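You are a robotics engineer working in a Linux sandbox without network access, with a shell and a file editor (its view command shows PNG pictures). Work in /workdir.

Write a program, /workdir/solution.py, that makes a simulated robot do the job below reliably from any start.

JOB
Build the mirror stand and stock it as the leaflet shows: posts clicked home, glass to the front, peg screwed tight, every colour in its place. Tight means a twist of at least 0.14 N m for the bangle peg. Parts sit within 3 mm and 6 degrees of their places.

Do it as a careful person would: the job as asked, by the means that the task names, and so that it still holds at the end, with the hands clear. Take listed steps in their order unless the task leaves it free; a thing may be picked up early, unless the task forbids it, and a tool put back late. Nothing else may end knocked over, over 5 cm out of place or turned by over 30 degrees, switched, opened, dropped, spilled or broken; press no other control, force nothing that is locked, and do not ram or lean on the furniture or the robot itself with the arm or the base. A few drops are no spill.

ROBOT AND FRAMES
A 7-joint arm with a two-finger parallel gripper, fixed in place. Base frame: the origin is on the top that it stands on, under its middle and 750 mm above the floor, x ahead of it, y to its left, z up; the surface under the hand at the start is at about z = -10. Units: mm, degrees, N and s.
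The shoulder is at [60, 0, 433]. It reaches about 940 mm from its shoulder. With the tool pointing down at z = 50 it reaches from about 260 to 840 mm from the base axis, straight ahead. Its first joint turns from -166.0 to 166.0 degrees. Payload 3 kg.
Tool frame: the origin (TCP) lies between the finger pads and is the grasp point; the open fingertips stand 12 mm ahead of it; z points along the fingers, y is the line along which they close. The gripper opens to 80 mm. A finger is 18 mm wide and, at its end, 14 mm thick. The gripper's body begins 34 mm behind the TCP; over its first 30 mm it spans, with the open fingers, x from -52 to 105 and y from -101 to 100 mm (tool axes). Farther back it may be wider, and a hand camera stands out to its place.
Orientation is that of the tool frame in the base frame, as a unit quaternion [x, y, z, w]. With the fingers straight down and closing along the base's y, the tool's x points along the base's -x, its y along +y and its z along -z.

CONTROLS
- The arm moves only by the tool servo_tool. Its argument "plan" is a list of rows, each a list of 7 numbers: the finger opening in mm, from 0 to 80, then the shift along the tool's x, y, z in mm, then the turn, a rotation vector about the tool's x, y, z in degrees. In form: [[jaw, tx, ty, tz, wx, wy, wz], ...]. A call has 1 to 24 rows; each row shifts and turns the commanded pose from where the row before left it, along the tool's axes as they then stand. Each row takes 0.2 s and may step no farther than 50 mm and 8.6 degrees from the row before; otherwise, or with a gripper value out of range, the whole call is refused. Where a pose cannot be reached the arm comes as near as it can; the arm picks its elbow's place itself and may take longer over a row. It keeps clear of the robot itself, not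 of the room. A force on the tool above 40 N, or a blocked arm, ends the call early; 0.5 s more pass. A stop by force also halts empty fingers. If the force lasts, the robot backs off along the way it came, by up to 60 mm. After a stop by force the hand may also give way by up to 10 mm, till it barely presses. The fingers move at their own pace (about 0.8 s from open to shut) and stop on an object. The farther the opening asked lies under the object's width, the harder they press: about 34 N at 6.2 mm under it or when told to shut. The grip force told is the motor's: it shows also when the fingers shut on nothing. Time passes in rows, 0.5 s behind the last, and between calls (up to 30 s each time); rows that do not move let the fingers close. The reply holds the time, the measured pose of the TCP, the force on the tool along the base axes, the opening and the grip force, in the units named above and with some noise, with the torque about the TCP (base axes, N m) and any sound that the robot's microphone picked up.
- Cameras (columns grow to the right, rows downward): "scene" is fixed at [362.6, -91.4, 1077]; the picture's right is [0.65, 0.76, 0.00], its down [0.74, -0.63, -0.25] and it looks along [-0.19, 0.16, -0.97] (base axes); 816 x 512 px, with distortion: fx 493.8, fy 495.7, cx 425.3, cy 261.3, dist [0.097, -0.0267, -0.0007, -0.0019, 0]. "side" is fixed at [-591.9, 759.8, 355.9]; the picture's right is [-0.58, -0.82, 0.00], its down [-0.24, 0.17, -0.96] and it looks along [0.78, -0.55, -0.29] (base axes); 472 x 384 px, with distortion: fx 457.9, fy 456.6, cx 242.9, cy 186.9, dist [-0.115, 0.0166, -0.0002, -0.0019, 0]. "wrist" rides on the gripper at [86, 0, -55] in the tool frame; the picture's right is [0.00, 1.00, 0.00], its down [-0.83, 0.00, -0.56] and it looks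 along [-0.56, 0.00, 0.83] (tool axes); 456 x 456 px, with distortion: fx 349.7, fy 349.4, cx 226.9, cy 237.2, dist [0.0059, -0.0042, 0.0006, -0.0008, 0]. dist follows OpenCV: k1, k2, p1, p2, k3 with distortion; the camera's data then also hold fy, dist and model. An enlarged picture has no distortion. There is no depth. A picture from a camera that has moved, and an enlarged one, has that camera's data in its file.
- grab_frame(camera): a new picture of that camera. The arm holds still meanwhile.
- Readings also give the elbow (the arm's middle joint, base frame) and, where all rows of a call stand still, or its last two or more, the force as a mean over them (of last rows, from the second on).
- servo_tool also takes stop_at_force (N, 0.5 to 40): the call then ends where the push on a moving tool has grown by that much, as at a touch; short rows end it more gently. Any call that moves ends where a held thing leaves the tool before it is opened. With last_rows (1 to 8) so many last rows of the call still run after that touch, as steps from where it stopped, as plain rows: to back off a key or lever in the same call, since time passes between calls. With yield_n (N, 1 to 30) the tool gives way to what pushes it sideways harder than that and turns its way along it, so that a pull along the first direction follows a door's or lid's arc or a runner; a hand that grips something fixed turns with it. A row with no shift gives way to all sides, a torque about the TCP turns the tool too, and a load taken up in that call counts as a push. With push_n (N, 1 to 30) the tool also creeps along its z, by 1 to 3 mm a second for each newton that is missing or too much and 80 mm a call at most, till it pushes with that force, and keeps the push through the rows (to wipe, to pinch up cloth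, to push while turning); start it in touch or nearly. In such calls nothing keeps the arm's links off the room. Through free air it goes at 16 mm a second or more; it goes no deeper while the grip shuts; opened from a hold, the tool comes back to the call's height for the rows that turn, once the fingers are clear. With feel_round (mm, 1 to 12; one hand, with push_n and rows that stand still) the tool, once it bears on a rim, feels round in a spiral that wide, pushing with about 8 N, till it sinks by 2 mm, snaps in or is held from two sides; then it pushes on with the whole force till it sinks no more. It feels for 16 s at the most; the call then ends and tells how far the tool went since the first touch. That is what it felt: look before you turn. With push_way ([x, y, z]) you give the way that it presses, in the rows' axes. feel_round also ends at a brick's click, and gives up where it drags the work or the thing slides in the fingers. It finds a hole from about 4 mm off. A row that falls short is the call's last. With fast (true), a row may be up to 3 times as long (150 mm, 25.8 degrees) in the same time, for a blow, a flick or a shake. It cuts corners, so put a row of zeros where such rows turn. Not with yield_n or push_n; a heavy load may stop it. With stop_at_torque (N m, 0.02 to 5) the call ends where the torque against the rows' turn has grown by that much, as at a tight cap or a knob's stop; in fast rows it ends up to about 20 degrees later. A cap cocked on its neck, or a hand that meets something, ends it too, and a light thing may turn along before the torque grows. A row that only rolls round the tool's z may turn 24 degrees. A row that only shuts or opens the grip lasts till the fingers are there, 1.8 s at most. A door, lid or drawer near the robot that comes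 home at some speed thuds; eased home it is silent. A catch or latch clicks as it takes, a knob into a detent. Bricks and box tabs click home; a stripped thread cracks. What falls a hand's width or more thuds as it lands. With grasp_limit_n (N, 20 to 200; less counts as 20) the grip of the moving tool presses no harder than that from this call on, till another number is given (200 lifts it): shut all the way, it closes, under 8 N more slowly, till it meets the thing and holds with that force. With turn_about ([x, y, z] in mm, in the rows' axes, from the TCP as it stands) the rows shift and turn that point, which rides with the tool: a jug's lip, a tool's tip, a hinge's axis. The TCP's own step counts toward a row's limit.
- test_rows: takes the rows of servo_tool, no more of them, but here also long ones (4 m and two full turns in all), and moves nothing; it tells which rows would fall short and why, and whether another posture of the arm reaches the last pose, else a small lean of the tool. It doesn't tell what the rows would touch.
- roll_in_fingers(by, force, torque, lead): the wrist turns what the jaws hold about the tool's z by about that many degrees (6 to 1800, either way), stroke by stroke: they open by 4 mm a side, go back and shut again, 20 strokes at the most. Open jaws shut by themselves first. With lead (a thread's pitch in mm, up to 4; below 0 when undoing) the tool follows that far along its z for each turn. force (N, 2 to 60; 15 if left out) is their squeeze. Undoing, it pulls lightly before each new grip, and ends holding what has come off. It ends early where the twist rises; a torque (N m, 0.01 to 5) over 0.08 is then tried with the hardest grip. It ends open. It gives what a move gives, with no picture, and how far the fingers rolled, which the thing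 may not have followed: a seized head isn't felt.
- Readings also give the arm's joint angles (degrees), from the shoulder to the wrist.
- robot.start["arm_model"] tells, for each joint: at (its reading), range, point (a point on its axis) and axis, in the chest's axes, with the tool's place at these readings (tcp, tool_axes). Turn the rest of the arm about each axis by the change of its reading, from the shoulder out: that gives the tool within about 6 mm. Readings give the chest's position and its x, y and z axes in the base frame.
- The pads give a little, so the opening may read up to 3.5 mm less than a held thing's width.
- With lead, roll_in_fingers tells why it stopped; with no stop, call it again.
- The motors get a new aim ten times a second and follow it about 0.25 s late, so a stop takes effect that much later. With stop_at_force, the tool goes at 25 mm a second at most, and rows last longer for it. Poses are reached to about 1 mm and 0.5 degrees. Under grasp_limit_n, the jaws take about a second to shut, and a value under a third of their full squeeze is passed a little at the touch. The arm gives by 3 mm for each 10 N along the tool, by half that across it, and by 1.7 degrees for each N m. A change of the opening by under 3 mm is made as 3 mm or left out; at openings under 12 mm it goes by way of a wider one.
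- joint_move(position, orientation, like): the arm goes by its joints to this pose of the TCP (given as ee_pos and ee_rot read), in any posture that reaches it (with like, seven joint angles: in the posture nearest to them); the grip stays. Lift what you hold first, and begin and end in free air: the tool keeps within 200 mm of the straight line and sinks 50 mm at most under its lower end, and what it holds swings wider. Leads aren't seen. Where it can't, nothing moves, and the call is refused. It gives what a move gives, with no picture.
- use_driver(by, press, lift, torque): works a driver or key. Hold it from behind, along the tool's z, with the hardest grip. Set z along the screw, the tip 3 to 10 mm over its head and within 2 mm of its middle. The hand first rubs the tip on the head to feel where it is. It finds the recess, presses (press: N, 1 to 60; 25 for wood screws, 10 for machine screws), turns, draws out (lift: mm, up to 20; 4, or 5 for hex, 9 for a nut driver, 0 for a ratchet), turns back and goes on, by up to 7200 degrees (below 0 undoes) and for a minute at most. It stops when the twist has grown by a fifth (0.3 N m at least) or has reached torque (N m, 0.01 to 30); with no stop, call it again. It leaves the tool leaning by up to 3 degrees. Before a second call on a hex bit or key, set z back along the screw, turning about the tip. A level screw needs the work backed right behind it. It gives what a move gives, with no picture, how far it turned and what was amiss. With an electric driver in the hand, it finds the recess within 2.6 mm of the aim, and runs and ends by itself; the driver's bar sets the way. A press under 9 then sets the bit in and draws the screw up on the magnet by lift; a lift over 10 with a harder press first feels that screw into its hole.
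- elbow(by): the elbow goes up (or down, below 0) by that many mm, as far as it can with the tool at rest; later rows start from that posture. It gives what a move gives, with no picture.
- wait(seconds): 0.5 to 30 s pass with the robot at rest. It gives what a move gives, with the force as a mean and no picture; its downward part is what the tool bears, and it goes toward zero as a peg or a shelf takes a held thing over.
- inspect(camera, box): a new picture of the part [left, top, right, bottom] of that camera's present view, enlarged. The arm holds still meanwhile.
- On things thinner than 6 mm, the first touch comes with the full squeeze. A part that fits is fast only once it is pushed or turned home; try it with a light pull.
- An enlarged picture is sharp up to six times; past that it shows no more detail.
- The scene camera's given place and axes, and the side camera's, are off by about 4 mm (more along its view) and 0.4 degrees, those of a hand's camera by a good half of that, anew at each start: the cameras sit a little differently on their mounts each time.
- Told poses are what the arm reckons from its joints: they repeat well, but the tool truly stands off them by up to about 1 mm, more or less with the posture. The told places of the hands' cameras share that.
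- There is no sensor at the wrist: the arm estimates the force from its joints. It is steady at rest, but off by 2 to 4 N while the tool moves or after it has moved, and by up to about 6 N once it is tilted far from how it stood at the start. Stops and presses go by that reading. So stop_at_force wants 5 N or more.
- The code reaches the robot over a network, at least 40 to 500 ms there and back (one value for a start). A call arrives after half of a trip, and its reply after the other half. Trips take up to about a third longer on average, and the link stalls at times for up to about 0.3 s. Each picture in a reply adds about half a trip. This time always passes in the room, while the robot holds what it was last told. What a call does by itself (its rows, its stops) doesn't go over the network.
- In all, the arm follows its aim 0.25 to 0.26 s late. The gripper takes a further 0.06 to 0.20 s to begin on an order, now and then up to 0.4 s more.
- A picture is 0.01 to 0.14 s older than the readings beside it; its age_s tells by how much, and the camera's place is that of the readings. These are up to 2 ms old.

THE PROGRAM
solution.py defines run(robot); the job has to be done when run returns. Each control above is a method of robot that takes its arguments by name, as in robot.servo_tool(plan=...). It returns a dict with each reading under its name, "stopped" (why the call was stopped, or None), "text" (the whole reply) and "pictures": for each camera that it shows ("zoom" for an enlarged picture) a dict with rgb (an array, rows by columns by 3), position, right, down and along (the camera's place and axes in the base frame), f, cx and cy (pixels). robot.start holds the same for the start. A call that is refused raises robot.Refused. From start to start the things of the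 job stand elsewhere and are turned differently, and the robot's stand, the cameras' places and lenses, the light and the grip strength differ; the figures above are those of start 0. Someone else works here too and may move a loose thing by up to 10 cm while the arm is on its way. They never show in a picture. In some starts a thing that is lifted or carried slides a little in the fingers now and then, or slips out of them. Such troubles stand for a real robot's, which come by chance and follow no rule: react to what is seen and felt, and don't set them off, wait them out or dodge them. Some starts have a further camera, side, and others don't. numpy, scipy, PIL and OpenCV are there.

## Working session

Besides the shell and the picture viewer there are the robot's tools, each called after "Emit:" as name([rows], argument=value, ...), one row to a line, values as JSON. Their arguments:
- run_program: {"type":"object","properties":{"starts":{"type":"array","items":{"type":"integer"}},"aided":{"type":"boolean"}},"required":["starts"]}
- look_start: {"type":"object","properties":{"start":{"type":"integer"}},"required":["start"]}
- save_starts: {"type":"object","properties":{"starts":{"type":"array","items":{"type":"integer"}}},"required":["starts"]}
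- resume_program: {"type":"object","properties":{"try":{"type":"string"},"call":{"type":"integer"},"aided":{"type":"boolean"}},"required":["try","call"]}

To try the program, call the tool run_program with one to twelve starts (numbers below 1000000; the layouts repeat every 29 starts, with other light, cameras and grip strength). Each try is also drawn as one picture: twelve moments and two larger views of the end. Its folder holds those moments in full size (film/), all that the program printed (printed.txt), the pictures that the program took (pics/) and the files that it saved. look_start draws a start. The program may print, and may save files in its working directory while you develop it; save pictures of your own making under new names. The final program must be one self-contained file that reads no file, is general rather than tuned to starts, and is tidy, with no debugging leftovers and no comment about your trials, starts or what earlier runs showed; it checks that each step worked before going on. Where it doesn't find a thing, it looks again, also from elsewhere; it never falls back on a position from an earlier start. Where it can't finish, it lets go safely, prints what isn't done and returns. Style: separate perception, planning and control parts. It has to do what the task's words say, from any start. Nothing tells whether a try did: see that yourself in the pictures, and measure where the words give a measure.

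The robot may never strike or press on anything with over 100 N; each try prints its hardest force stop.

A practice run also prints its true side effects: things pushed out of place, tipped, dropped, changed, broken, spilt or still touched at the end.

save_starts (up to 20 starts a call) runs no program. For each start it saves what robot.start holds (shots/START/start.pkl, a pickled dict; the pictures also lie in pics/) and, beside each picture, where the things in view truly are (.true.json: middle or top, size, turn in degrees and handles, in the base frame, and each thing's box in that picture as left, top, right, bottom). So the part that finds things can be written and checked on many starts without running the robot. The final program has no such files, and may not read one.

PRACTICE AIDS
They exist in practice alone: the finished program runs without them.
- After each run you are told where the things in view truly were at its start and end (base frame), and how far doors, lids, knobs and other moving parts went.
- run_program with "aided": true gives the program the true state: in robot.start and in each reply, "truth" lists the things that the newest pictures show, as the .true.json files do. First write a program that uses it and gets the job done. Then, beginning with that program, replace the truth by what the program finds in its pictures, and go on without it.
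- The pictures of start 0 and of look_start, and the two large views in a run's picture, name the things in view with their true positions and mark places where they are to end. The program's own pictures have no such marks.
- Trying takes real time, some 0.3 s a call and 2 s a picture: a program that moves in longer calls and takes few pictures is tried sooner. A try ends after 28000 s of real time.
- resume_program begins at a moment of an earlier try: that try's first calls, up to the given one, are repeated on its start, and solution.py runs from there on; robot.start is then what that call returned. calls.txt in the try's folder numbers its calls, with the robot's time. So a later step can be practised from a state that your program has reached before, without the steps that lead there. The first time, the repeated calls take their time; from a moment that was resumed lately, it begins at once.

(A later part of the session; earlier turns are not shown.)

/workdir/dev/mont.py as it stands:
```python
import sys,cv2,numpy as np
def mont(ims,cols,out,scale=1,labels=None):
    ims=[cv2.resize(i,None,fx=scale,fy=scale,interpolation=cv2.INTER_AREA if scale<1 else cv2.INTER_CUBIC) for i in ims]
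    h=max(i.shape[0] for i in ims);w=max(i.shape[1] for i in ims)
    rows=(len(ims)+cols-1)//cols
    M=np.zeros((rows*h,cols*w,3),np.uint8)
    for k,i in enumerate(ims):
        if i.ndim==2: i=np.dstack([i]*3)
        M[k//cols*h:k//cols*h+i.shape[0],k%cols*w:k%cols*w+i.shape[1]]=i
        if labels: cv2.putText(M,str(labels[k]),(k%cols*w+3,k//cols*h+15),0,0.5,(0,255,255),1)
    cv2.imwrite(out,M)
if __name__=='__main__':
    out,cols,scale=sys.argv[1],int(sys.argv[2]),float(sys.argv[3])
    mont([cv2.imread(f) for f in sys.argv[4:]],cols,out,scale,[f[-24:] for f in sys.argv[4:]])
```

```bash
cd /workdir/dev && cat parts/50_plan.py parts/52_plan2.py
```

```text
# ====================================================================== planning

SHOULDER = np.array([60.0, 0.0, 433.0])
ARM_LINKS = ((0, 0, 0), (0, -90, 0), (0, 90, 316), (82.5, 90, 0), (-82.5, -90, 384), (0, 90, 0), (88, 90, 0))
JOINT_SIGN = np.array([1, 1, 1, -1, 1, -1, 1.0])
JOINT_ZERO = np.array([0, 0, 0, 0, 0, 180, 0.0])
JOINT_RANGE = np.array([(-164, 164), (-99, 99), (-164, 164), (6, 174), (-164, 164), (-33, 179), (-209, 119.0)])
STRAIGHT_ELBOW = 27.0
ARM_BALLS = np.array([  # link, place on it, radius
    (1, 0, -150, 0, 62), (1, 0, 0, 70, 60), (0, 0, -70, 0, 60), (2, 0, 0, -80, 60), (2, 82, 55, 0, 56),
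    (3, 0, 0, 55, 56), (3, -82, 80, 0, 58), (4, 0, 0, -220, 58), (4, 0, 50, -170, 45), (4, 0, 85, -110, 35),
    (4, 0, 90, -55, 38), (4, 0, 82, 0, 50), (4, 0, 35, 0, 50), (4, 0, -8, 0, 52), (5, 45, 0, 0, 48),
    (5, 88, 40, 0, 50), (5, 88, -15, 0, 50)], float)
FOREARM = slice(7, None)


def arm_frames(q):
    """The frames of the seven links and of the tool, for rows of joint angles."""
    angle = np.radians(np.atleast_2d(q) * JOINT_SIGN + JOINT_ZERO)
    T, frames = pose(*SHOULDER), []
    spin = np.tile(np.eye(4), (len(angle), 1, 1))
    for (a, alpha, d), c, s in zip(ARM_LINKS, np.cos(angle).T, np.sin(angle).T):
        spin[:, 0, 0], spin[:, 0, 1], spin[:, 1, 0], spin[:, 1, 1], spin[:, 2, 3] = c, -s, s, c, d
        T = T @ (pose(a) @ turn(x=alpha)) @ spin
        frames.append(T)
    return np.stack(frames + [T @ pose(0, 0, 207, 180)], 1)


def solve_joints(targets, seeds, steps=14):
    """Joint angles near the seeds that reach the tool poses; NaN where none are found."""
    q = np.array(np.broadcast_to(seeds, (len(targets), 7)), float)
    lost = np.isnan(q).any(1)
    q[lost] = JOINT_RANGE.mean(1)
    low, high = JOINT_RANGE[:, 0] + 0.5, JOINT_RANGE[:, 1] - 0.5
    low[3] = STRAIGHT_ELBOW + 8
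    free = np.ones_like(q)
    for _ in range(steps):
        F = arm_frames(q)
        twist_left = Rotation.from_matrix(targets[:, :3, :3] @ F[:, 7, :3, :3].transpose(0, 2, 1)).as_rotvec()
        error = np.hstack([targets[:, :3, 3] - F[:, 7, :3, 3], 250 * twist_left])
        if norm(error).max() < 0.1:
            break
        axes = F[:, :7, :3, 2] * JOINT_SIGN[:, None]
        Jt = np.concatenate([np.cross(axes, F[:, 7:, :3, 3] - F[:, :7, :3, 3]), 250 * axes], 2)
        W = Jt * free[..., None]
        dq = np.degrees(W @ np.linalg.solve(Jt.transpose(0, 2, 1) @ W + 60 * np.eye(6), error[..., None]))[..., 0]
        wanted = q + dq / np.maximum(abs(dq).max(1, keepdims=True) / 25, 1)
        q = np.clip(wanted, low, high)
        free = np.where(q == wanted, 1.0, 0.01)
    q[lost | (norm(error) > 0.5)] = np.nan
    return q


def all_postures(targets):
    """Postures for each tool pose, found by putting the wrist at many places round the tool's axis."""
    z = targets[:, None, :3, 2]
    back = SHOULDER - targets[:, None, :3, 3] + 207 * z
    outward = -unit(back - z * (back * z).sum(2, keepdims=True))
    angle = np.radians(np.tile(np.arange(-120, 121, 5.0), 2))[:, None]
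    x6 = outward * np.cos(angle) + np.cross(z, outward) * np.sin(angle)
    R6 = np.stack(np.broadcast_arrays(x6, -z, np.cross(z, x6)), 3)
    vx, vy, vz = np.moveaxis(((back + 88 * x6)[:, :, None] @ R6)[:, :, 0], 2, 0)  # the shoulder, from the wrist
    x7 = (-targets[:, None, None, :3, 0] @ R6)[:, :, 0]
    upper, fore = np.hypot(316, 82.5), np.hypot(384, 82.5)
    with np.errstate(invalid="ignore"):
        bend = np.arccos((vx ** 2 + vy ** 2 + vz ** 2 - upper ** 2 - fore ** 2) / (2 * upper * fore))
        q4 = -bend - np.arctan2(82.5, 316) - np.arctan2(82.5, 384)
        along = -384 - 316 * np.cos(q4) + 82.5 * np.sin(q4)
        q6 = np.arctan2(vx, vy) + np.repeat((1, -1), len(angle) // 2) * np.arccos(along / np.hypot(vx, vy))
    q5 = np.arctan2(vz, vx * np.cos(q6) - vy * np.sin(q6))
    wrist = Rotation.from_euler("YZY", np.nan_to_num(np.stack([-q4, q5, -q6], 2)).reshape(-1, 3)).as_matrix()
    R3 = R6 @ (wrist @ turn(x=90)[:3, :3]).transpose(0, 2, 1).reshape(R6.shape)
    q = np.concatenate([np.stack([np.arctan2(s * R3[..., 1, 2], s * R3[..., 0, 2]),
                                  s * np.arccos(np.clip(R3[..., 2, 2], -1, 1)),
                                  np.arctan2(s * R3[..., 2, 1], -s * R3[..., 2, 0]),
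                                  q4, q5, q6, np.arctan2(x7[..., 2], x7[..., 0])], 2) for s in (1, -1)], 1)
    middle = JOINT_RANGE.mean(1)
    return middle + wrap((np.degrees(q) - JOINT_ZERO) * JOINT_SIGN - middle)


def posture_cost(q):
    """Grows as joints near their ends, the arm stretches or the elbow swings out."""
    room = np.minimum(q - JOINT_RANGE[:, 0], JOINT_RANGE[:, 1] - q)
    cost = (ramp(room, np.array([25, 20, 25, 8, 25, 20, 30]), 0) ** 2).sum(-1) * 2.5
    cost += 3 * ramp(q[..., 3] - STRAIGHT_ELBOW, 40, 5) ** 2 + (q[..., 2] / 90) ** 2 + (q[..., 4] / 150) ** 2
    return np.where((room > (3, 3, 3, 0.4, 3, 3, 5)).all(-1), cost, np.inf)


def arm_clearance(q, obstacles):
    """The least gap of the arm's links to the obstacles; gaps within the robot, which it minds itself, count fourfold."""
    q = np.atleast_2d(q)
    F = arm_frames(np.nan_to_num(q))
    links = F[:, ARM_BALLS[:, 0].astype(int)]
    balls = (links[..., :3, :3] @ ARM_BALLS[:, 1:4, None])[..., 0] + links[..., :3, 3]

    def gap(boxes, which):
        return (boxes.distance(balls[:, which].reshape(-1, 3)).reshape(len(q), -1) - ARM_BALLS[which, 4]).min(1)

    folded = norm(balls[:, :3, None] - balls[:, None, FOREARM]) - ARM_BALLS[:3, 4:] - ARM_BALLS[FOREARM, 4] - 18
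    own = np.min([gap(STAND, slice(None)), gap(TRUNK, FOREARM), folded.min((1, 2)),
                  box_clearance(PALM, F[:, 7], STAND + TRUNK, 15.0)], 0)
    least = np.minimum(4 * own, gap(obstacles, FOREARM))
    return np.where(np.isnan(q).any(1), -1.0, least)


def postures(targets, obstacles, least_gap=6.0):
    """The best posture for each tool pose, and its cost (infinite where there is none)."""
    options = all_postures(np.asarray(targets).reshape(-1, 4, 4))
    plain = posture_cost(options)
    order = plain.argsort(1)
    rows = np.arange(len(options))
    best, cost = np.full((len(rows), 7), np.nan), np.full(len(rows), np.inf)
    for rank in (0, 1, 2, 3, 5, 7, 10, 14, 19):
        k = np.flatnonzero(plain[rows, order[:, rank]] + 0.1 < cost)
        if not len(k):
            break
        q = options[k, order[k, rank]]
        gap = arm_clearance(q, obstacles)
        trial = np.where(gap > least_gap, plain[k, order[k, rank]] + 2 * ramp(gap, 45, least_gap) ** 2, np.inf)
        better = trial < cost[k]
        best[k[better]], cost[k[better]] = q[better], trial[better]
    return best, cost


HOVER = 18.0  # height over a seat's entry at which a part is clear of it
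BACK = 60.0  # the hand comes and goes this far in a straight line


class Station:
    """A grasp on a part at some place: the tool's pose, posture and opening, and where the empty hand is clear."""

    def __init__(self, grasp, tool, height, opening, way, q, cost):
        self.grasp, self.tool, self.height, self.opening, self.q, self.cost = grasp, tool, height, opening, q, cost
        self.clear = shifted(tool, way * BACK)


def swept_clearance(moving, poses, by, fixed, enough=3.0):
    stops = np.concatenate([shifted(poses, by * t) for t in (0.12, 0.3, 0.52, 0.76, 1)])
    return box_clearance(moving, stops, fixed, enough).reshape(5, -1).min(0)


def finger_room(tools, width, seat, taking, own, others, fixtures):
    """For each tool pose the best height over the seat and finger opening, with a cost."""
    best = np.tile([np.inf, 0, 0], (len(tools), 1))
    spares = (9, 6, 4, 2.8) if taking else (5, 2.8)
    openings = [min(80, max(14, width + 2 * spare)) for spare in spares]
    fit = [box_clearance(finger_boxes(opening), tools, own, 2.0) > 0.2 for opening in openings]
    for height in np.unique(np.append(np.arange(0, seat.sink, 2.0), seat.sink)):
        at = shifted(tools, UP * height)
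        palm = np.zeros(len(at))
        hopeful = best[:, 0] > height / 12 + 0.15
        palm[hopeful] = box_clearance(PALM, at[hopeful], others, 12.0)
        for spare, opening, fits in zip(spares, openings, fit):
            cost = 1.5 * ramp(palm, 12, 2) ** 2 + height / 12 + (6 / spare ** 2 if taking else 0.3 / spare)
            k = np.flatnonzero((palm > 2) & fits & (cost < best[:, 0]))
            fingers = finger_boxes(opening, width)
            gap, fixed = (box_clearance(fingers, at[k], boxes, 5.0) for boxes in (others, fixtures))
            cost = cost[k] + 0.8 * ramp(gap, 4, 0.5) ** 2 + ramp(fixed - gap, 0, 3)
            better = (gap > 0.5) & (cost < best[k, 0])
            best[k[better]] = np.column_stack([cost[better], np.tile((height, opening), (better.sum(), 1))])
    return best.T


def free_ways(tools, hand, own, others):
    """For each tool pose a direction in which the hand gets clear; NaN where there is none."""
    ways = np.full((len(tools), 3), np.nan)
    for up in (0, 1, 100, -0.3):
        k = np.flatnonzero(np.isnan(ways[:, 0]))
        way = unit(up * UP - tools[k, :3, 2])
        free = ((swept_clearance(hand, tools[k], way * BACK, others) > 0.5)
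                & (swept_clearance(hand, tools[k], way * BACK, own) > -0.5))
        ways[k[free]] = way[free]
    return ways


def stations(world, part, seat, options, taking):
    """The grasps with which a part can be taken from a seat, or let go there."""
    obstacles = world.obstacles(part)
    others = (obstacles + STAND).within(seat.T[:3, 3], 400)
    own = part.kind.shape.boxes.at(seat.T)
    found = []
    if swept_clearance(own, [pose()], UP * (seat.entry + HOVER), STAND)[0] < 2:
        return found
    if part.T is None:  # it is in the hand, so the fingers are known to fit it
        own = own.grown(-1.9)
    for width in {g.width for g in options}:
        group = np.array([g for g in options if g.width == width])
        tools = np.array([seat.T @ g.T for g in group])
        k = (tools[:, 2, 2] < 0.15) & (abs(tools[:, 2, 1]) < 0.4)
        group, tools = group[k], tools[k]
        costs, heights, openings = finger_room(tools, width, seat, taking, own, others, world.fixtures() + STAND)
        for opening in np.unique(openings[np.isfinite(costs)]):
            k = np.flatnonzero(np.isfinite(costs) & (openings == opening))
            at, rise = shifted(tools[k], UP * heights[k, None]), UP * (seat.entry + HOVER - heights[k, None])
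            ways = free_ways(at, PALM + finger_boxes(opening), own, others)
            free = ~np.isnan(ways[:, 0]) & (swept_clearance(PALM + finger_boxes(width), at, rise, others) > 0.5)
            if free.any():
                k, at, rise, ways = k[free], at[free], rise[free], ways[free]
                q, extra = postures_through(at, (ways * BACK, rise), obstacles)
                extra += costs[k] + 3 * abs(at[:, 2, 1]) + [g.cost / 2 + world.mistrust(T) for g, T in zip(group[k], at)]
                found += [Station(*row) for row in zip(group[k], at, heights[k], openings[k], ways, q, extra)
                          if np.isfinite(row[-1])]
    return found


def postures_through(tools, shifts, obstacles):
    """Postures at the tool poses from which the arm can also go by each of the shifts, and their costs."""
    ends = [tools] + [shifted(tools, by) for by in shifts]
    best, cost = np.full((len(tools), 7), np.nan), np.full(len(tools), np.inf)
    k = np.arange(len(tools))
    for lead in ends:
        seed, least = postures(lead[k], obstacles)
        k, seed, least = k[np.isfinite(least)], seed[np.isfinite(least)], least[np.isfinite(least)]
        if len(k):
            qs = [solve_joints(end[k], seed) for end in ends]
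            trial = np.max([least] + [np.where(arm_clearance(q, obstacles) > 5, posture_cost(q), np.inf) for q in qs], 0)
            better = trial < cost[k]
            best[k[better]], cost[k[better]] = qs[0][better], trial[better]
            k = k[trial > least + 1]
        if not len(k):
            break
    return best, cost


def cheapest_pair(takes, gives):
    cheapest = {s.grasp.family: s for s in sorted(gives, key=lambda s: -s.cost)}
    pairs = [(a.cost + cheapest[a.grasp.family].cost, a, cheapest[a.grasp.family])
             for a in takes if a.grasp.family in cheapest]
    return min(pairs, key=first, default=(np.inf, None, None))


def related(kind, found):
    families = {s.grasp.family for s in found}
    return [g for g in kind.grasps if g.family in families]


def present_seat(world, part, T):
    """The seat that a part at T has to be lifted out of; it cannot lie lower than what bears it."""
    depth, points = world.depth_in_seat(part, T), apply(T, part.kind.shape.edges.points)
    sunk = 0.0 if depth else np.clip((world.floor(points) - points[:, 2]).max(), 0, 2.5)
    return Seat(raised(T, sunk), depth or part.kind.stand * (T[2, 2] > 0.9))


def free_places(world, part, attitudes, near):
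    """Seats on the table, tray or board where a part has room, handiest first."""
    places = [world.parts_tray @ pose(x, y) for x in (-70, 0, 70) for y in (-48, 0, 48)]
    places += [world.board @ pose(x, y, -BOARD_THICKNESS) for x in range(-550, 551, 100) for y in (-125, -215, -305)]
    places += [world.board @ pose(x, y) for x, y in ((-50, 12), (10, 12), (135, 20), (-140, 48), (0, 30))]
    places = np.array([T @ A for T in places for A in attitudes])
    room = box_clearance(part.kind.shape.boxes, shifted(places, 12 * UP), world.obstacles(part) + STAND)
    level = box_clearance(part.kind.shape.boxes.grown(1.0), shifted(places, 3.5 * UP), world.fixtures())
    places = sorted(places[(room > 9) & (level > 0) & world.over_table(places[:, :3, 3])],
                    key=lambda T: abs(norm(T[:2, 3] - SHOULDER[:2]) - 430) + 0.3 * apart(T, near)[0])
    return [Seat(T, 0.0, 1.0) for T in places]


def resting_places(world, part, near):
    """Seats where a part can be stood upright in order to take it anew."""
    if part.kind.stand:
        taken = np.array([p.T[:3, 3] for p in world.parts.values() if p is not part and p.T is not None])
        return [Seat(T, part.kind.stand, part.kind.stand - 18) for T in world.stands(part) if norm(taken - T[:3, 3]).min() > 15]
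    return free_places(world, part, [pose(yaw=a) for a in ((0,) if part.kind.round else (0, 45, 90, 135))], near)[:12]


DETOUR = 5.0  # the cost of setting a part down on its way


def plan_transfer(world, part, T, seat, gives):
    """How to take a part at T, and where to let go: at its seat, or first upright at a resting place."""
    kind = part.kind
    takes = stations(world, part, present_seat(world, part, T), kind.grasps, True)
    best = (*cheapest_pair(takes, gives), seat)
    if takes and gives:
        least = DETOUR + min(s.cost for s in takes) + min(s.cost for s in gives)
        for rest in resting_places(world, part, T) if best[0] > least + 1.5 else ():
            cost, take, give = cheapest_pair(takes, stations(world, part, rest, related(kind, takes), False))
< truncated lines 279-288 >
...""How far the hand is free to roll back and forth about its axis."""
    hand, limits = PALM + finger_boxes(56), []
    for angles in np.outer((-1, 1), np.arange(0, 121, 5.0)):
        free = box_clearance(hand, [tool @ pose(yaw=a) for a in angles], obstacles + STAND, 8.0) > 6
        free &= (q[6] + angles > JOINT_RANGE[6, 0] + 5) & (q[6] + angles < JOINT_RANGE[6, 1] - 5)
        limits.append(angles[max(np.cumprod(free).sum() - 1, 0)])
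    return limits


def giving_stations(world, part, seat, options):
    """The stations at a seat; at a thread the hand has to stand along it and have room for its strokes."""
    if not seat.threaded:
        return stations(world, part, seat, options, False)
    found = stations(world, part, seat, [g for g in options if g.lean < 3 and norm(g.T[:2, 3]) < 3], False)
    obstacles = world.obstacles(part).within(seat.T[:3, 3], 300)
    for station in found:
        station.cost += 100 / max(np.ptp(roll_range(station.tool, station.q, obstacles)), 1)
    return found


def plan_release(world, part, grasp, seat):
    """The best station at which a part can be let go as it is held, or None."""
    options = [Grasp(pose(yaw=a) @ grasp.T, grasp.width) for a in part.kind.turns]
    return min(giving_stations(world, part, seat, options), key=lambda station: station.cost, default=None)


def plan_move(world, part):
    """The next move that brings a part toward its seat: (cost, station to take, station to give, seat)."""
    seat = world.seat(part)
    gives = giving_stations(world, part, seat, part.kind.grasps)
    best, takes = plan_transfer(world, part, part.T, seat, gives)
    if takes and gives and best[0] > 3 * DETOUR and part.T[2, 2] < 0.5:
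        lying = shifted(part.T, -part.middle)
        lying = raised(lying, -part.kind.shape.edges.at(lying).points[:, 2].min())
        for rest in free_places(world, part, [pose(yaw=a) @ lying for a in range(0, 360, 60)], part.T)[:18]:
            cost, take, give = cheapest_pair(takes, stations(world, part, rest, related(part.kind, takes), False))
            if cost + DETOUR < best[0]:
                cost += DETOUR + plan_transfer(world, part, rest.T, seat, gives)[0][0]
                if cost < best[0]:
                    return cost, take, give, rest
    return best


ROOMY = 18.0  # the gap kept on the way from place to place
ABOVE_LOOSE_THINGS = 140.0  # and the height over the table


def joint_line(a, b, step=3.0):
    return np.linspace(a, b, 2 + int(abs(b - a).max() / step))


def exits(q, each_gap):
    """Paths that lead from a posture up into free air, each with a cost; the plainest ones come first."""
    tool = arm_frames(q)[0, 7]
    out = unit((tool[:3, 3] - SHOULDER) * (1, 1, 0))
    side, back = np.cross(UP, out), -tool[:3, 2]
    least = np.minimum(4.0, each_gap(q) - 0.7)
    lengths = np.append([7, 14], np.arange(25.0, 330, 20))
    ways = [UP, UP + back, UP + 0.4 * out, UP - out, UP + side, UP - side, back, UP + out, UP - 3 * out,
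            UP + 3 * side, UP - 3 * side, UP + 3 * out]
    for n, (lean, way) in enumerate(itertools.product((0, 0.15, -0.15), ways)):
        tools = np.array([turn(*side * lean * d) @ tool for d in lengths])
        tools[:, :3, 3] = tool[:3, 3] + unit(way) * lengths[:, None]
        path = np.vstack([q, solve_joints(tools, q)])
        gaps = each_gap(path)
        reached = np.cumprod((gaps > least).all(0) & (abs(np.diff(path, axis=0, prepend=q[None])).max(1) < 30))
        gap = gaps.min(0)
        found = [(lengths[k - 1] + 10 * n, path[:k + 1]) for k in (4, 6, 8, 11, 14, 18) if reached[k] and gap[k] > ROOMY]
        if n == 0 and gap[0] > ROOMY:
            found.insert(0, (0.0, path[:1]))
        for cost, path in found[::-2]:
            heading = yaw_of(shifted(arm_frames(path[-1])[0, 7], -SHOULDER), 3)
            high = np.array([np.clip(heading, -150, 110), -12, 0, 128, 0, 64, path[-1, 6]])
            onward = joint_line(path[-1], high)
            if each_gap(onward).min() > ROOMY:
                found.append((cost + 400, np.vstack([path, onward])))
        yield found


def wander(ups, downs, gaps):
    """Lets two sets of paths grow toward random postures till two of them join; None if they do not."""
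    random, sides = np.random.default_rng(0), (ups, downs)
    ends = np.array([ups[0][0], downs[0][0]])
    least = min(10, gaps(ups[-1][-1])[0] - 0.7, gaps(downs[-1][-1])[0] - 0.7)

    def grow(paths, toward):
        path = min(paths, key=lambda path: norm(path[-1] - toward))
        line = joint_line(path[-1], toward, 1.5)
        free = np.cumprod(gaps(line) > least).sum()
        paths.append(np.vstack([path, line if free == len(line) else line[:2 * free // 3]]))
        return free == len(line)

    for n in range(300):
        between = random.uniform(*np.sort(ends, 0)) - (0, 25, 0, 15, 0, -20, 0)
        grow(sides[n % 2], np.clip(between + random.normal(0, 25, 7), *(JOINT_RANGE + (8, -8)).T))
        if grow(sides[1 - n % 2], sides[n % 2][-1][-1]):
            return np.vstack([ups[-1], downs[-1][::-1]])
    return None


SAG = 17.0  # so far a thing may slide down in the fingers
OUTS, RISES = np.arange(-4, 8) * 22.0, np.arange(13) * 20.0  # how far a load may be led off its plain way
PLAIN = (4, 0)  # where in those it is on that way


def carrying_lattice(start, goal, upright, lean):
    """Tool poses round the way between two postures, by stage, shift outward and rise; they may lean as they rise."""
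    tools = arm_frames(joint_line(start, goal))[:, 7]
    A, B, D = tools[0], tools[-1], tools[-1] @ inv(tools[0])
    spin = sum(rotvec(b @ inv(a))[2] for a, b in zip(tools, tools[1:]))
    spin += wrap(np.degrees(np.arctan2(D[1, 0] - D[0, 1], D[0, 0] + D[1, 1])) - spin)
    headings = np.unwrap([yaw_of(shifted(T, -SHOULDER), 3) for T in tools], period=360)[[0, -1]]
    ends = [(heading, norm((T[:3, 3] - SHOULDER)[:2]), T[2, 3], t) for heading, T, t in zip(headings, (A, B), (0, 1))]
    stages = np.linspace(*ends, 3 + int(max(np.ptp(headings) / 3.5, abs(goal - start).max() / 9, apart(A, B)[0] / 25)))
    lattice = np.zeros((len(stages), len(OUTS), len(RISES), 4, 4))
    for poses, (heading, radius, z, t) in zip(lattice, stages):
        frame = pose(*SHOULDER[:2], z, heading)
        attitude = pose(yaw=t * spin) @ blend(A, pose(yaw=-spin) @ B, t) if upright else arm_frames(start + t * (goal - start))[0, 7]
        poses[:] = [turn(*frame[:3, 1] * lean * rise) @ attitude for rise in RISES]
        poses[..., :3, 3] = apply(frame, [[(radius + out, 0, rise) for rise in RISES] for out in OUTS])
    return lattice


def lattice_risks(world, lattice, seeds, hand, load):
    """The postures at a lattice's poses, and the risk of a way through each: it grows with the height of a fall."""
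    fixed, haunts = world.obstacles(), world.haunts()
    sagged = load + load.at(pose(*-SAG * lattice[-1][PLAIN][2, :3]))
    q, gap, risk = np.zeros((*lattice.shape[:3], 7)), *np.zeros((2, *lattice.shape[:3]))
    for k, seed in enumerate(seeds):
        tools = lattice[k].reshape(-1, 4, 4)
        joints, places = solve_joints(tools, seed), tools[:, :3] @ (*load.corners().mean(0), 1)
        near = fixed.within(places.mean(0), 480)
        gaps = np.minimum(box_clearance(hand + sagged, tools, near + STAND + TRUNK), arm_clearance(joints, near))
        remote = (apply(inv(world.board), places)[:, 1] > 45) | ~world.over_table(places) | STAND.hide(places, -1e5 * UP)
        q[k].flat, gap[k].flat = joints, gaps
        risk[k].flat = ((places[:, 2] - world.table) / 100 * (1 + 0.5 * remote) + 3 * ramp(gaps, 28, 10) ** 2
                        + 3 * (box_clearance(hand + load, tools, haunts) < 12) + np.minimum(posture_cost(joints), 9) / 6)
    least, stage = np.full(gap.shape, 13.0), np.arange(len(q))[:, None, None]
    for end in (0, len(q) - 1):  # next to the ends it may be as tight as it is there
        aside = norm(lattice[..., :2, 3] - lattice[end][PLAIN][:2, 3]) + 10 * abs(stage - end)
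        least = np.minimum(least, min(4, gap[end][PLAIN] - 0.7) + aside / 6)
    return q, np.where(gap > least, risk, np.inf)


def safest_way(q, places, risk, free):
    """The joint path of least risk through a lattice whose every link is free, or None."""
    index, links = np.arange(risk.size).reshape(risk.shape), []
    beyond = np.pad(index, 1, constant_values=-1)
    q, places, risk = q.reshape(-1, 7), places.reshape(-1, 3), risk.ravel()
    for shift in itertools.product((0, -1), (-1, 0, 1), (-1, 0, 1)):
        a, b = index.ravel(), np.roll(beyond, shift, (0, 1, 2))[1:-1, 1:-1, 1:-1].ravel()
        k = (b >= 0) & (a != b) & np.isfinite(risk[a] + risk[b]) & (abs(q[a] - q[b]).max(1) < 20)
        a, b = a[k], b[k]
        links.append((np.hypot(norm(places[a] - places[b]), norm(q[a] - q[b])) * (risk[a] + risk[b]), a, b))
    costs, a, b = map(np.concatenate, zip(*links))
    graph = sparse.csr_matrix((costs, (a, b)), (risk.size,) * 2)
    for _ in range(12):
        before, way = dijkstra(graph, indices=index[0][PLAIN], return_predecessors=True)[1], [index[-1][PLAIN]]
        while before[way[0]] >= 0:
            way.insert(0, before[way[0]])
        lines = {link: joint_line(*q[list(link)], 1.5) for link in zip(way, way[1:])}
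        barred = [link for link, line in lines.items() if not free(line)]
        if not barred:
            return np.vstack([q[way[0]]] + [line[1:] for line in lines.values()]) if lines else None
        for link in barred:
            graph[link] = np.inf
    return None


def plan_carry(world, start, goal, hand, load):
    """Joint angles that carry a load low, over the open table and, if it can be, upright; None if there are none."""
    fixed = world.obstacles() + STAND + TRUNK

    def gap(path):
        return box_clearance(hand + load, arm_frames(path)[:, 7], fixed).min()

    least = min(3, gap(np.array([start, goal])) - 1)
    for upright, lean in ((True, 0), (True, 0.15), (False, 0), (False, 0.15), (True, -0.15), (False, -0.15)):
        lattice = carrying_lattice(start, goal, upright, lean)
        q, risk = lattice_risks(world, lattice, np.linspace(start, goal, len(lattice)), hand, load)
        path = safest_way(q, lattice[..., :3, 3], risk, lambda line: gap(line) > least)
        if path is not None:
            log('carry', upright, lean)
            return path
    return None


def plan_path(world, start, goal, hand, load):
    """Joint angles from one posture to another that keep the arm, the hand and its load clear of everything."""
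    obstacles = world.obstacles()
    corners = (hand + load).corners()

    def each_gap(path):
        tools = arm_frames(np.nan_to_num(path))[:, 7]
        pairs = itertools.product((hand, load), (obstacles, STAND + TRUNK))
        return np.array([box_clearance(moving, tools, fixed) for moving, fixed in pairs] + [arm_clearance(path, obstacles)])

    def gaps(path):
        return each_gap(path).min(0)

    def short_and_free(path):
        A, B = arm_frames(path[[0, -1]])[:, 7]
        return (len(path) < 8 and norm(apply(A, corners) - apply(B, corners)).max() < 40
                and gaps(path).min() > min(10, *gaps(path[[0, -1]]) - 1))

    def passable(path):
        if short_and_free(path):
            return True
        tools = arm_frames(path)[:, 7]
        lowest = (tools[:, 2, :3] @ corners.T + tools[:, 2, 3:]).min()
        return lowest > world.table + ABOVE_LOOSE_THINGS and gaps(path[::4]).min() > ROOMY and gaps(path).min() > ROOMY

    if len(load.T) and not short_and_free(joint_line(start, goal)):
        path = plan_carry(world, start, goal, hand, load)
        if path is not None:
            return path
    if passable(joint_line(start, goal)):
        return joint_line(start, goal)
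    ups, downs = [], []
    for new_ups, new_downs in zip(exits(start, each_gap), exits(goal, each_gap)):
        pairs = [*itertools.product(new_ups, downs + new_downs), *itertools.product(ups, new_downs)]
        for (_, up), (_, down) in sorted(pairs, key=lambda pair: pair[0][0] + pair[1][0]):
            across = joint_line(up[-1], down[-1])
            if passable(across):
                return np.vstack([up, across, down[::-1]])
        ups, downs = ups + new_ups, downs + new_downs
    return wander([path for _, path in ups] or [start[None]], [path for _, path in downs] or [goal[None]], gaps)


def comes_through(world, q, tools, planned):
    """Whether the arm, led by its tool alone, stays clear and ends in a posture about as good as the planned one."""
    path = [q]
    for tool in tools:
        path.append(solve_joints(tool[None], path[-1])[0])
    gaps = arm_clearance(np.array(path), world.obstacles())
    return gaps.min() > min(3, gaps[0] - 1) and posture_cost(path[-1]) < posture_cost(planned) + 1.2


def legs(world, path, load):
    """Splits a path into short swings by the joints and stretches where it is too tight for those."""
    tools = arm_frames(path)[:, 7]
    roomy = box_clearance(load, tools, world.obstacles() + STAND + TRUNK) > ROOMY

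    def swings(a, b):
        share = np.append(0, np.cumsum(norm(np.diff(path[a:b + 1], axis=0))))[:, None]
        straight = arm_frames(path[a] + share / max(share[-1, 0], 1e-9) * (path[b] - path[a]))[:, 7]
        stray = abs((straight - tools[a:b + 1]) * (100, 100, 100, 1)).max()
        return roomy[a:b + 1].all() and stray < 6 and abs(path[b] - path[a]).max() < 42

    a = 0
    while a < len(path) - 1:
        b, swing = a + 1, swings(a, a + 1)
        while b < len(path) - 1 and (swings(a, b + 1) if swing else not swings(b, b + 1)):
            b += 1
        yield path[a:b + 1], swing
        a = b


def plan_view(world, now, points, distance, earlier=(), slant=20.0, load=Boxes(), ignore=()):
    """A posture from which the wrist camera sees the points, unlike the earlier camera poses."""
    target = points.mean(0)
    obstacles = world.obstacles()
    options = [(tilt, d, pose(*target, yaw) @ DOWN @ turn(y=34 - tilt) @ CAMERA @ pose(z=-d))
               for yaw in range(0, 360, 20) for tilt in (-15, 0, 15, 30, 42) for d in distance * np.array([1, 1.3])]
    cameras = np.array([C for _, _, C in options])
    cameras[:, :3, 3] = target - cameras[:, :3, 2] * np.array([d for _, d, _ in options])[:, None]
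    tools = cameras @ inv(CAMERA)
    q, cost = postures(tools, obstacles, 25.0)
    cost[box_clearance(PALM + finger_boxes(80) + load, tools, obstacles + STAND, 40.0) < 35] = np.inf
    cost += [abs(tilt - slant) / 25 + 3 * (d / distance - 1) for tilt, d, _ in options]
    blinds = world.obstacles(*ignore).grown(-1.0) + STAND + TRUNK
    for k in np.flatnonzero(np.isfinite(cost)):
        cost[k] += 5 * blinds.hide(points, cameras[k, :3, 3]).mean() + abs(q[k] - now).max() / 150 + world.mistrust(tools[k])
        cost[k] += sum(3 * ramp(norm(rotvec(inv(C) @ cameras[k])), 80, 0)
                       + 2 * ramp(angle_between(C[:3, 2], cameras[k, :3, 2]), 30, 0) for C in earlier)
    return q[cost.argmin()] if np.isfinite(cost.min()) else None
```

```bash
cd /workdir/dev && grep -h "offset" ../runs/04[56]_start*/printed.txt | cut -c1-120 | head -30; cat vis.py | head -70; grep -n "def stands" -A16 parts/20_kit.py; grep -n "BRUSH\|brush" parts/20_kit.py
```

```text
[141] offset [0.33 1.11 5.33] [ 0.39 -0.32 -0.43]
[162] offset [-0.67  0.    0.05] [-0.35  0.33  0.22]
[297] offset [-0.17  0.17 -0.09] [0.1  0.26 0.02]
[302] offset [ 0.1   0.46 -0.1 ] [ 0.17 -0.15 -0.02]
[311] offset [-0.1   0.63  0.36] [-0.06  0.16 -0.12]
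[316] offset [-0.73  0.27  0.19] [-0.22  0.28 -0.19]
[342] offset [-1.73 -0.21  1.09] [-0.12  0.3  -0.09]
[299] offset [ 1.03 -0.34  1.35] [ 0.23  0.06 -0.05]
[273] offset [-0.22 -0.01  0.25] [ 0.09  0.1  -0.13]
[324] offset [ 0.66 -0.42  1.09] [ 0.16 -0.05  0.18]
[457] offset [-1.79 -1.26  4.52] [-0.36 -0.    0.02]
[461] offset [ 3.7   1.89 -4.1 ] [-0.22  0.24  0.23]
[462] offset [ 2.64  0.7  -4.24] [-0.3   0.24 -0.11]
[157] offset [-0.2  -0.07  0.06] [-0.05 -0.31  0.08]
[323] offset [-0.02  0.25  0.38] [ 0.17 -0.35  0.02]
[270] offset [ 0.33 -0.58  0.53] [-0.08  0.15  0.11]
[521] offset [-0.02 -0.03  9.99] [-0.25 -0.13  0.  ]
[529] offset [  0.16   0.63 -37.4 ] [ 0.01  0.1  -0.16]
[561] offset [ 0.18 -0.22  0.76] [-0.18 -0.15 -0.01]
[269] offset [-0.14  0.44  0.31] [-0.08 -0.3   0.05]
[306] offset [-0.83 -0.03  0.58] [-0.08  0.22  0.07]
[261] offset [-0.03 -0.11  0.36] [-0.03 -0.24 -0.19]
[280] offset [ 0.19 -0.24  0.36] [ 0.07 -0.03 -0.14]
[324] offset [-0.15  0.29 -0.09] [0.2  0.38 0.24]
[329] offset [-0.35  0.39 -0.03] [-0.26 -0.24  0.16]
[310] offset [-0.01  0.58  0.59] [-0.02 -0.19  0.11]
[315] offset [-0.29 -0.6  -0.12] [-0.06 -0.04 -0.12]
[320] offset [ 0.21 -0.43 -0.27] [ 0.13 -0.16 -0.06]
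[273] offset [ 0.15 -0.07 -0.78] [-0.43  0.07  0.21]
[294] offset [-0.55 -0.51  0.14] [ 0.3  -0.3  -0.16]
from sol import *
from mont import mont
import pickle,json,glob
def load_pic(path):
    d=json.load(open(path[:-4]+'.json'));d['rgb']=cv2.imread(path)[...,::-1];return d
def draw(view,items,s=1,trust=None):
    im=cv2.resize(np.ascontiguousarray(view.rgb[...,::-1]).astype(np.uint8),None,fx=s,fy=s,interpolation=cv2.INTER_CUBIC)
    for shape,T in items:
        rows=shape.visible(apply(inv(T),view.eye))
        for u,v in (view.project(apply(T,rows[:,:3]))+.5)*s-.5:
            if abs(u)<5000 and abs(v)<5000: cv2.circle(im,(int(u*16),int(v*16)),12,(0,255,0),-1,cv2.LINE_AA,4)
    return im
def ortho(view,T,x0,x1,y0,y1,res,grid=10):
    xs=np.arange(x0,x1,res);ys=np.arange(y1,y0,-res);X,Y=np.meshgrid(xs,ys)
    im=sample(view.rgb,view.project(apply(T,np.dstack([X,Y,0*X]))))[...,::-1]
    im=np.ascontiguousarray(255*(im/255)**.75).astype(np.uint8)
    if grid:
      o=im.copy()
      for g in np.arange(np.ceil(x0/grid)*grid,x1,grid):
        u=int(round((g-x0)/res));cv2.line(o,(u,0),(u,9999),(0,255,0),1)
      for g in np.arange(np.ceil(y0/grid)*grid,y1,grid):
        u=int(round((y1-g)/res));cv2.line(o,(0,u),(9999,u),(0,255,0),1)
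      im=cv2.addWeighted(im,.75,o,.25,0)
      for g in np.arange(np.ceil(x0/grid)*grid,x1,grid): cv2.putText(im,'%g'%g,(int((g-x0)/res)+1,10),0,.33,(0,255,255))
      for g in np.arange(np.ceil(y0/grid)*grid,y1,grid): cv2.putText(im,'%g'%g,(0,int((y1-g)/res)-1),0,.33,(0,255,255))
    return im
def revive(d,mount=None):
    v=View.__new__(View);v.__dict__.update(d);v.blinds=Boxes();v._edge_maps={}
    if mount is not None: v.T=v.told@mount
    return v
def unplain(o):
    if isinstance(o,list): return [unplain(x) for x in o]
    if not isinstance(o,dict): return o
    if '_b' in o: return Boxes(o['T'],o['half'])
    if '_s' in o: return Shape(Edges(np.pad(o['rows'],((0,0),(0,14-o['rows'].shape[1])))),unplain(o['boxes']))
    if '_v' in o:
        t=o['told'];v=View(dict(right=t[:3,0],down=t[:3,1],along=t[:3,2],position=t[:3,3],f=o['f'],cx=o['centre'][0],cy=o['centre'][1],rgb=cv2.imdecode(o['png'],1)))
        v.T=o['T'];v.tool=o.get('tool');v.joints=o.get('joints');v.blinds=unplain(o['blinds']);return v
    if '_w' in o:
        W=World();W.__dict__.update(o['f'])
        for k,v in o['p'].items(): W.parts[k].__dict__.update(v)
        return W
    return {k:unplain(v) for k,v in o.items()}
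def rdir(run):
    r,_,s=str(run).partition('.')
    return glob.glob(f'/workdir/runs/{int(r):03d}_start{s or "*"}')[0]
def kept(run,*tags):
    f=open(rdir(run)+'/kept.pkl','rb')
    while True:
        try: d=pickle.load(f)
        except EOFError: return
        if d['tag'] in tags: yield unplain(d)
def calls(run):
    f=open(rdir(run)+'/calls.pkl','rb')
    while True:
        try: yield pickle.load(f)
        except EOFError: return
420:    def stands(self, part):
421-        """The poses that a part would have in the stands on the trays."""
422-        places = {POST: POST_STANDS, RAIL: [RAIL_STAND], MIRROR: [(*MIRROR_STAND, 0, yaw) for yaw in HALVES]}
423-        return ([self.parts_tray @ pose(*place) for place in places.get(part.kind, ())]
424-                + [self.stock_tray @ pose(*xy) for xy in BRUSH_STANDS.values() if part.name in BRUSH_STANDS])
425-
426-    @property
427-    def tops(self):
428-        return (self.parts_tray, TRAY_HALF), (self.stock_tray, TRAY_HALF), (self.board, BOARD_HALF)
429-
430-    def floor(self, points):
431-        """The height of the table, tray, board or fitted block under each point."""
432-        z = np.full(len(points), self.table)
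433-        blocks = [p for p in self.parts.values() if p.placed and p.kind in (RACK, HOLDER)]
434-        for T, half in (*self.tops, *((raised(p.T, p.kind.height), p.kind.shape.edges.points[:, :2].max(0)) for p in blocks)):
435-            z[(abs(apply(inv(T), points)[:, :2]) < half).all(1)] = max(T[2, 3], self.table)
436-        return z
68:BRUSH_HOLES = {"black powder brush": 20, "white blusher brush": -20}
69:BRUSH_HOLE_DEPTH = 41.0
79:BRUSH_STANDS = {"black powder brush": (-75, 90), "white blusher brush": (-20, 90)}
80:POST_STAND_HEIGHT, MIRROR_STAND_HEIGHT, BRUSH_STAND_HEIGHT = 24.0, 32.0, 32.0
156:def brush_shape(head):
171:    holes = copies(Edges.circle(6.9, 45 - CHAMFER, step=1.5), [(0, y) for y in BRUSH_HOLES.values()])
209:STOCK_TRAY = tray_shape([(*xy, 11, 11, BRUSH_STAND_HEIGHT) for xy in BRUSH_STANDS.values()])
259:    """Grasps on a brush's head, also askew."""
334:POWDER_BRUSH = Kind(brush_shape(16), 123, 0, (turn(y=84.5),), by_bristles(30) + BY_HANDLE, BRUSH_STAND_HEIGHT)
335:BLUSHER_BRUSH = Kind(brush_shape(11), 123, 0, (turn(y=87),), by_bristles(20) + BY_HANDLE, BRUSH_STAND_HEIGHT)
339:for way in POST.grasps + LIPSTICK.grasps + POLISH.grasps + POWDER_BRUSH.grasps + BLUSHER_BRUSH.grasps:
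343:         "brush holder": HOLDER, "lipstick rack": RACK, **dict.fromkeys(SOCKETS, LIPSTICK),
345:         "black powder brush": POWDER_BRUSH, "white blusher brush": BLUSHER_BRUSH}
367:    "brush holder": Seat(pose(*HOLDER_POCKET, -POCKET_DEPTH), POCKET_DEPTH, 6),
373:    **{name: Seat(pose(*HOLDER_POCKET) @ pose(0, y, 45 - POCKET_DEPTH - BRUSH_HOLE_DEPTH), BRUSH_HOLE_DEPTH, 26)
374:       for name, y in BRUSH_HOLES.items()}}
375:STEPS = (("first post", "second post"), ("mirror",), ("top rail",), ("bangle peg",), ("lipstick rack", "brush holder"),
376:         tuple(SOCKETS), ("yellow nail polish", "teal nail polish", "bangle"), tuple(BRUSH_HOLES))
424:                + [self.stock_tray @ pose(*xy) for xy in BRUSH_STANDS.values() if part.name in BRUSH_STANDS])
```

```bash
cd /workdir/dev && python3 - <<'EOF'
import cv2,numpy as np
ims=[cv2.imread(f'/workdir/runs/046_start101/pics/{n}_zoom.png') for n in ('034','038','041','045')]
print([i.shape for i in ims])
ims=[cv2.resize(i,(640,640)) for i in ims]
cv2.imwrite('/tmp/a.png',np.vstack([np.hstack(ims[:2]),np.hstack(ims[2:])]))
EOF
```

```text
[(456, 456, 3), (456, 456, 3), (456, 456, 3), (456, 456, 3)]
```

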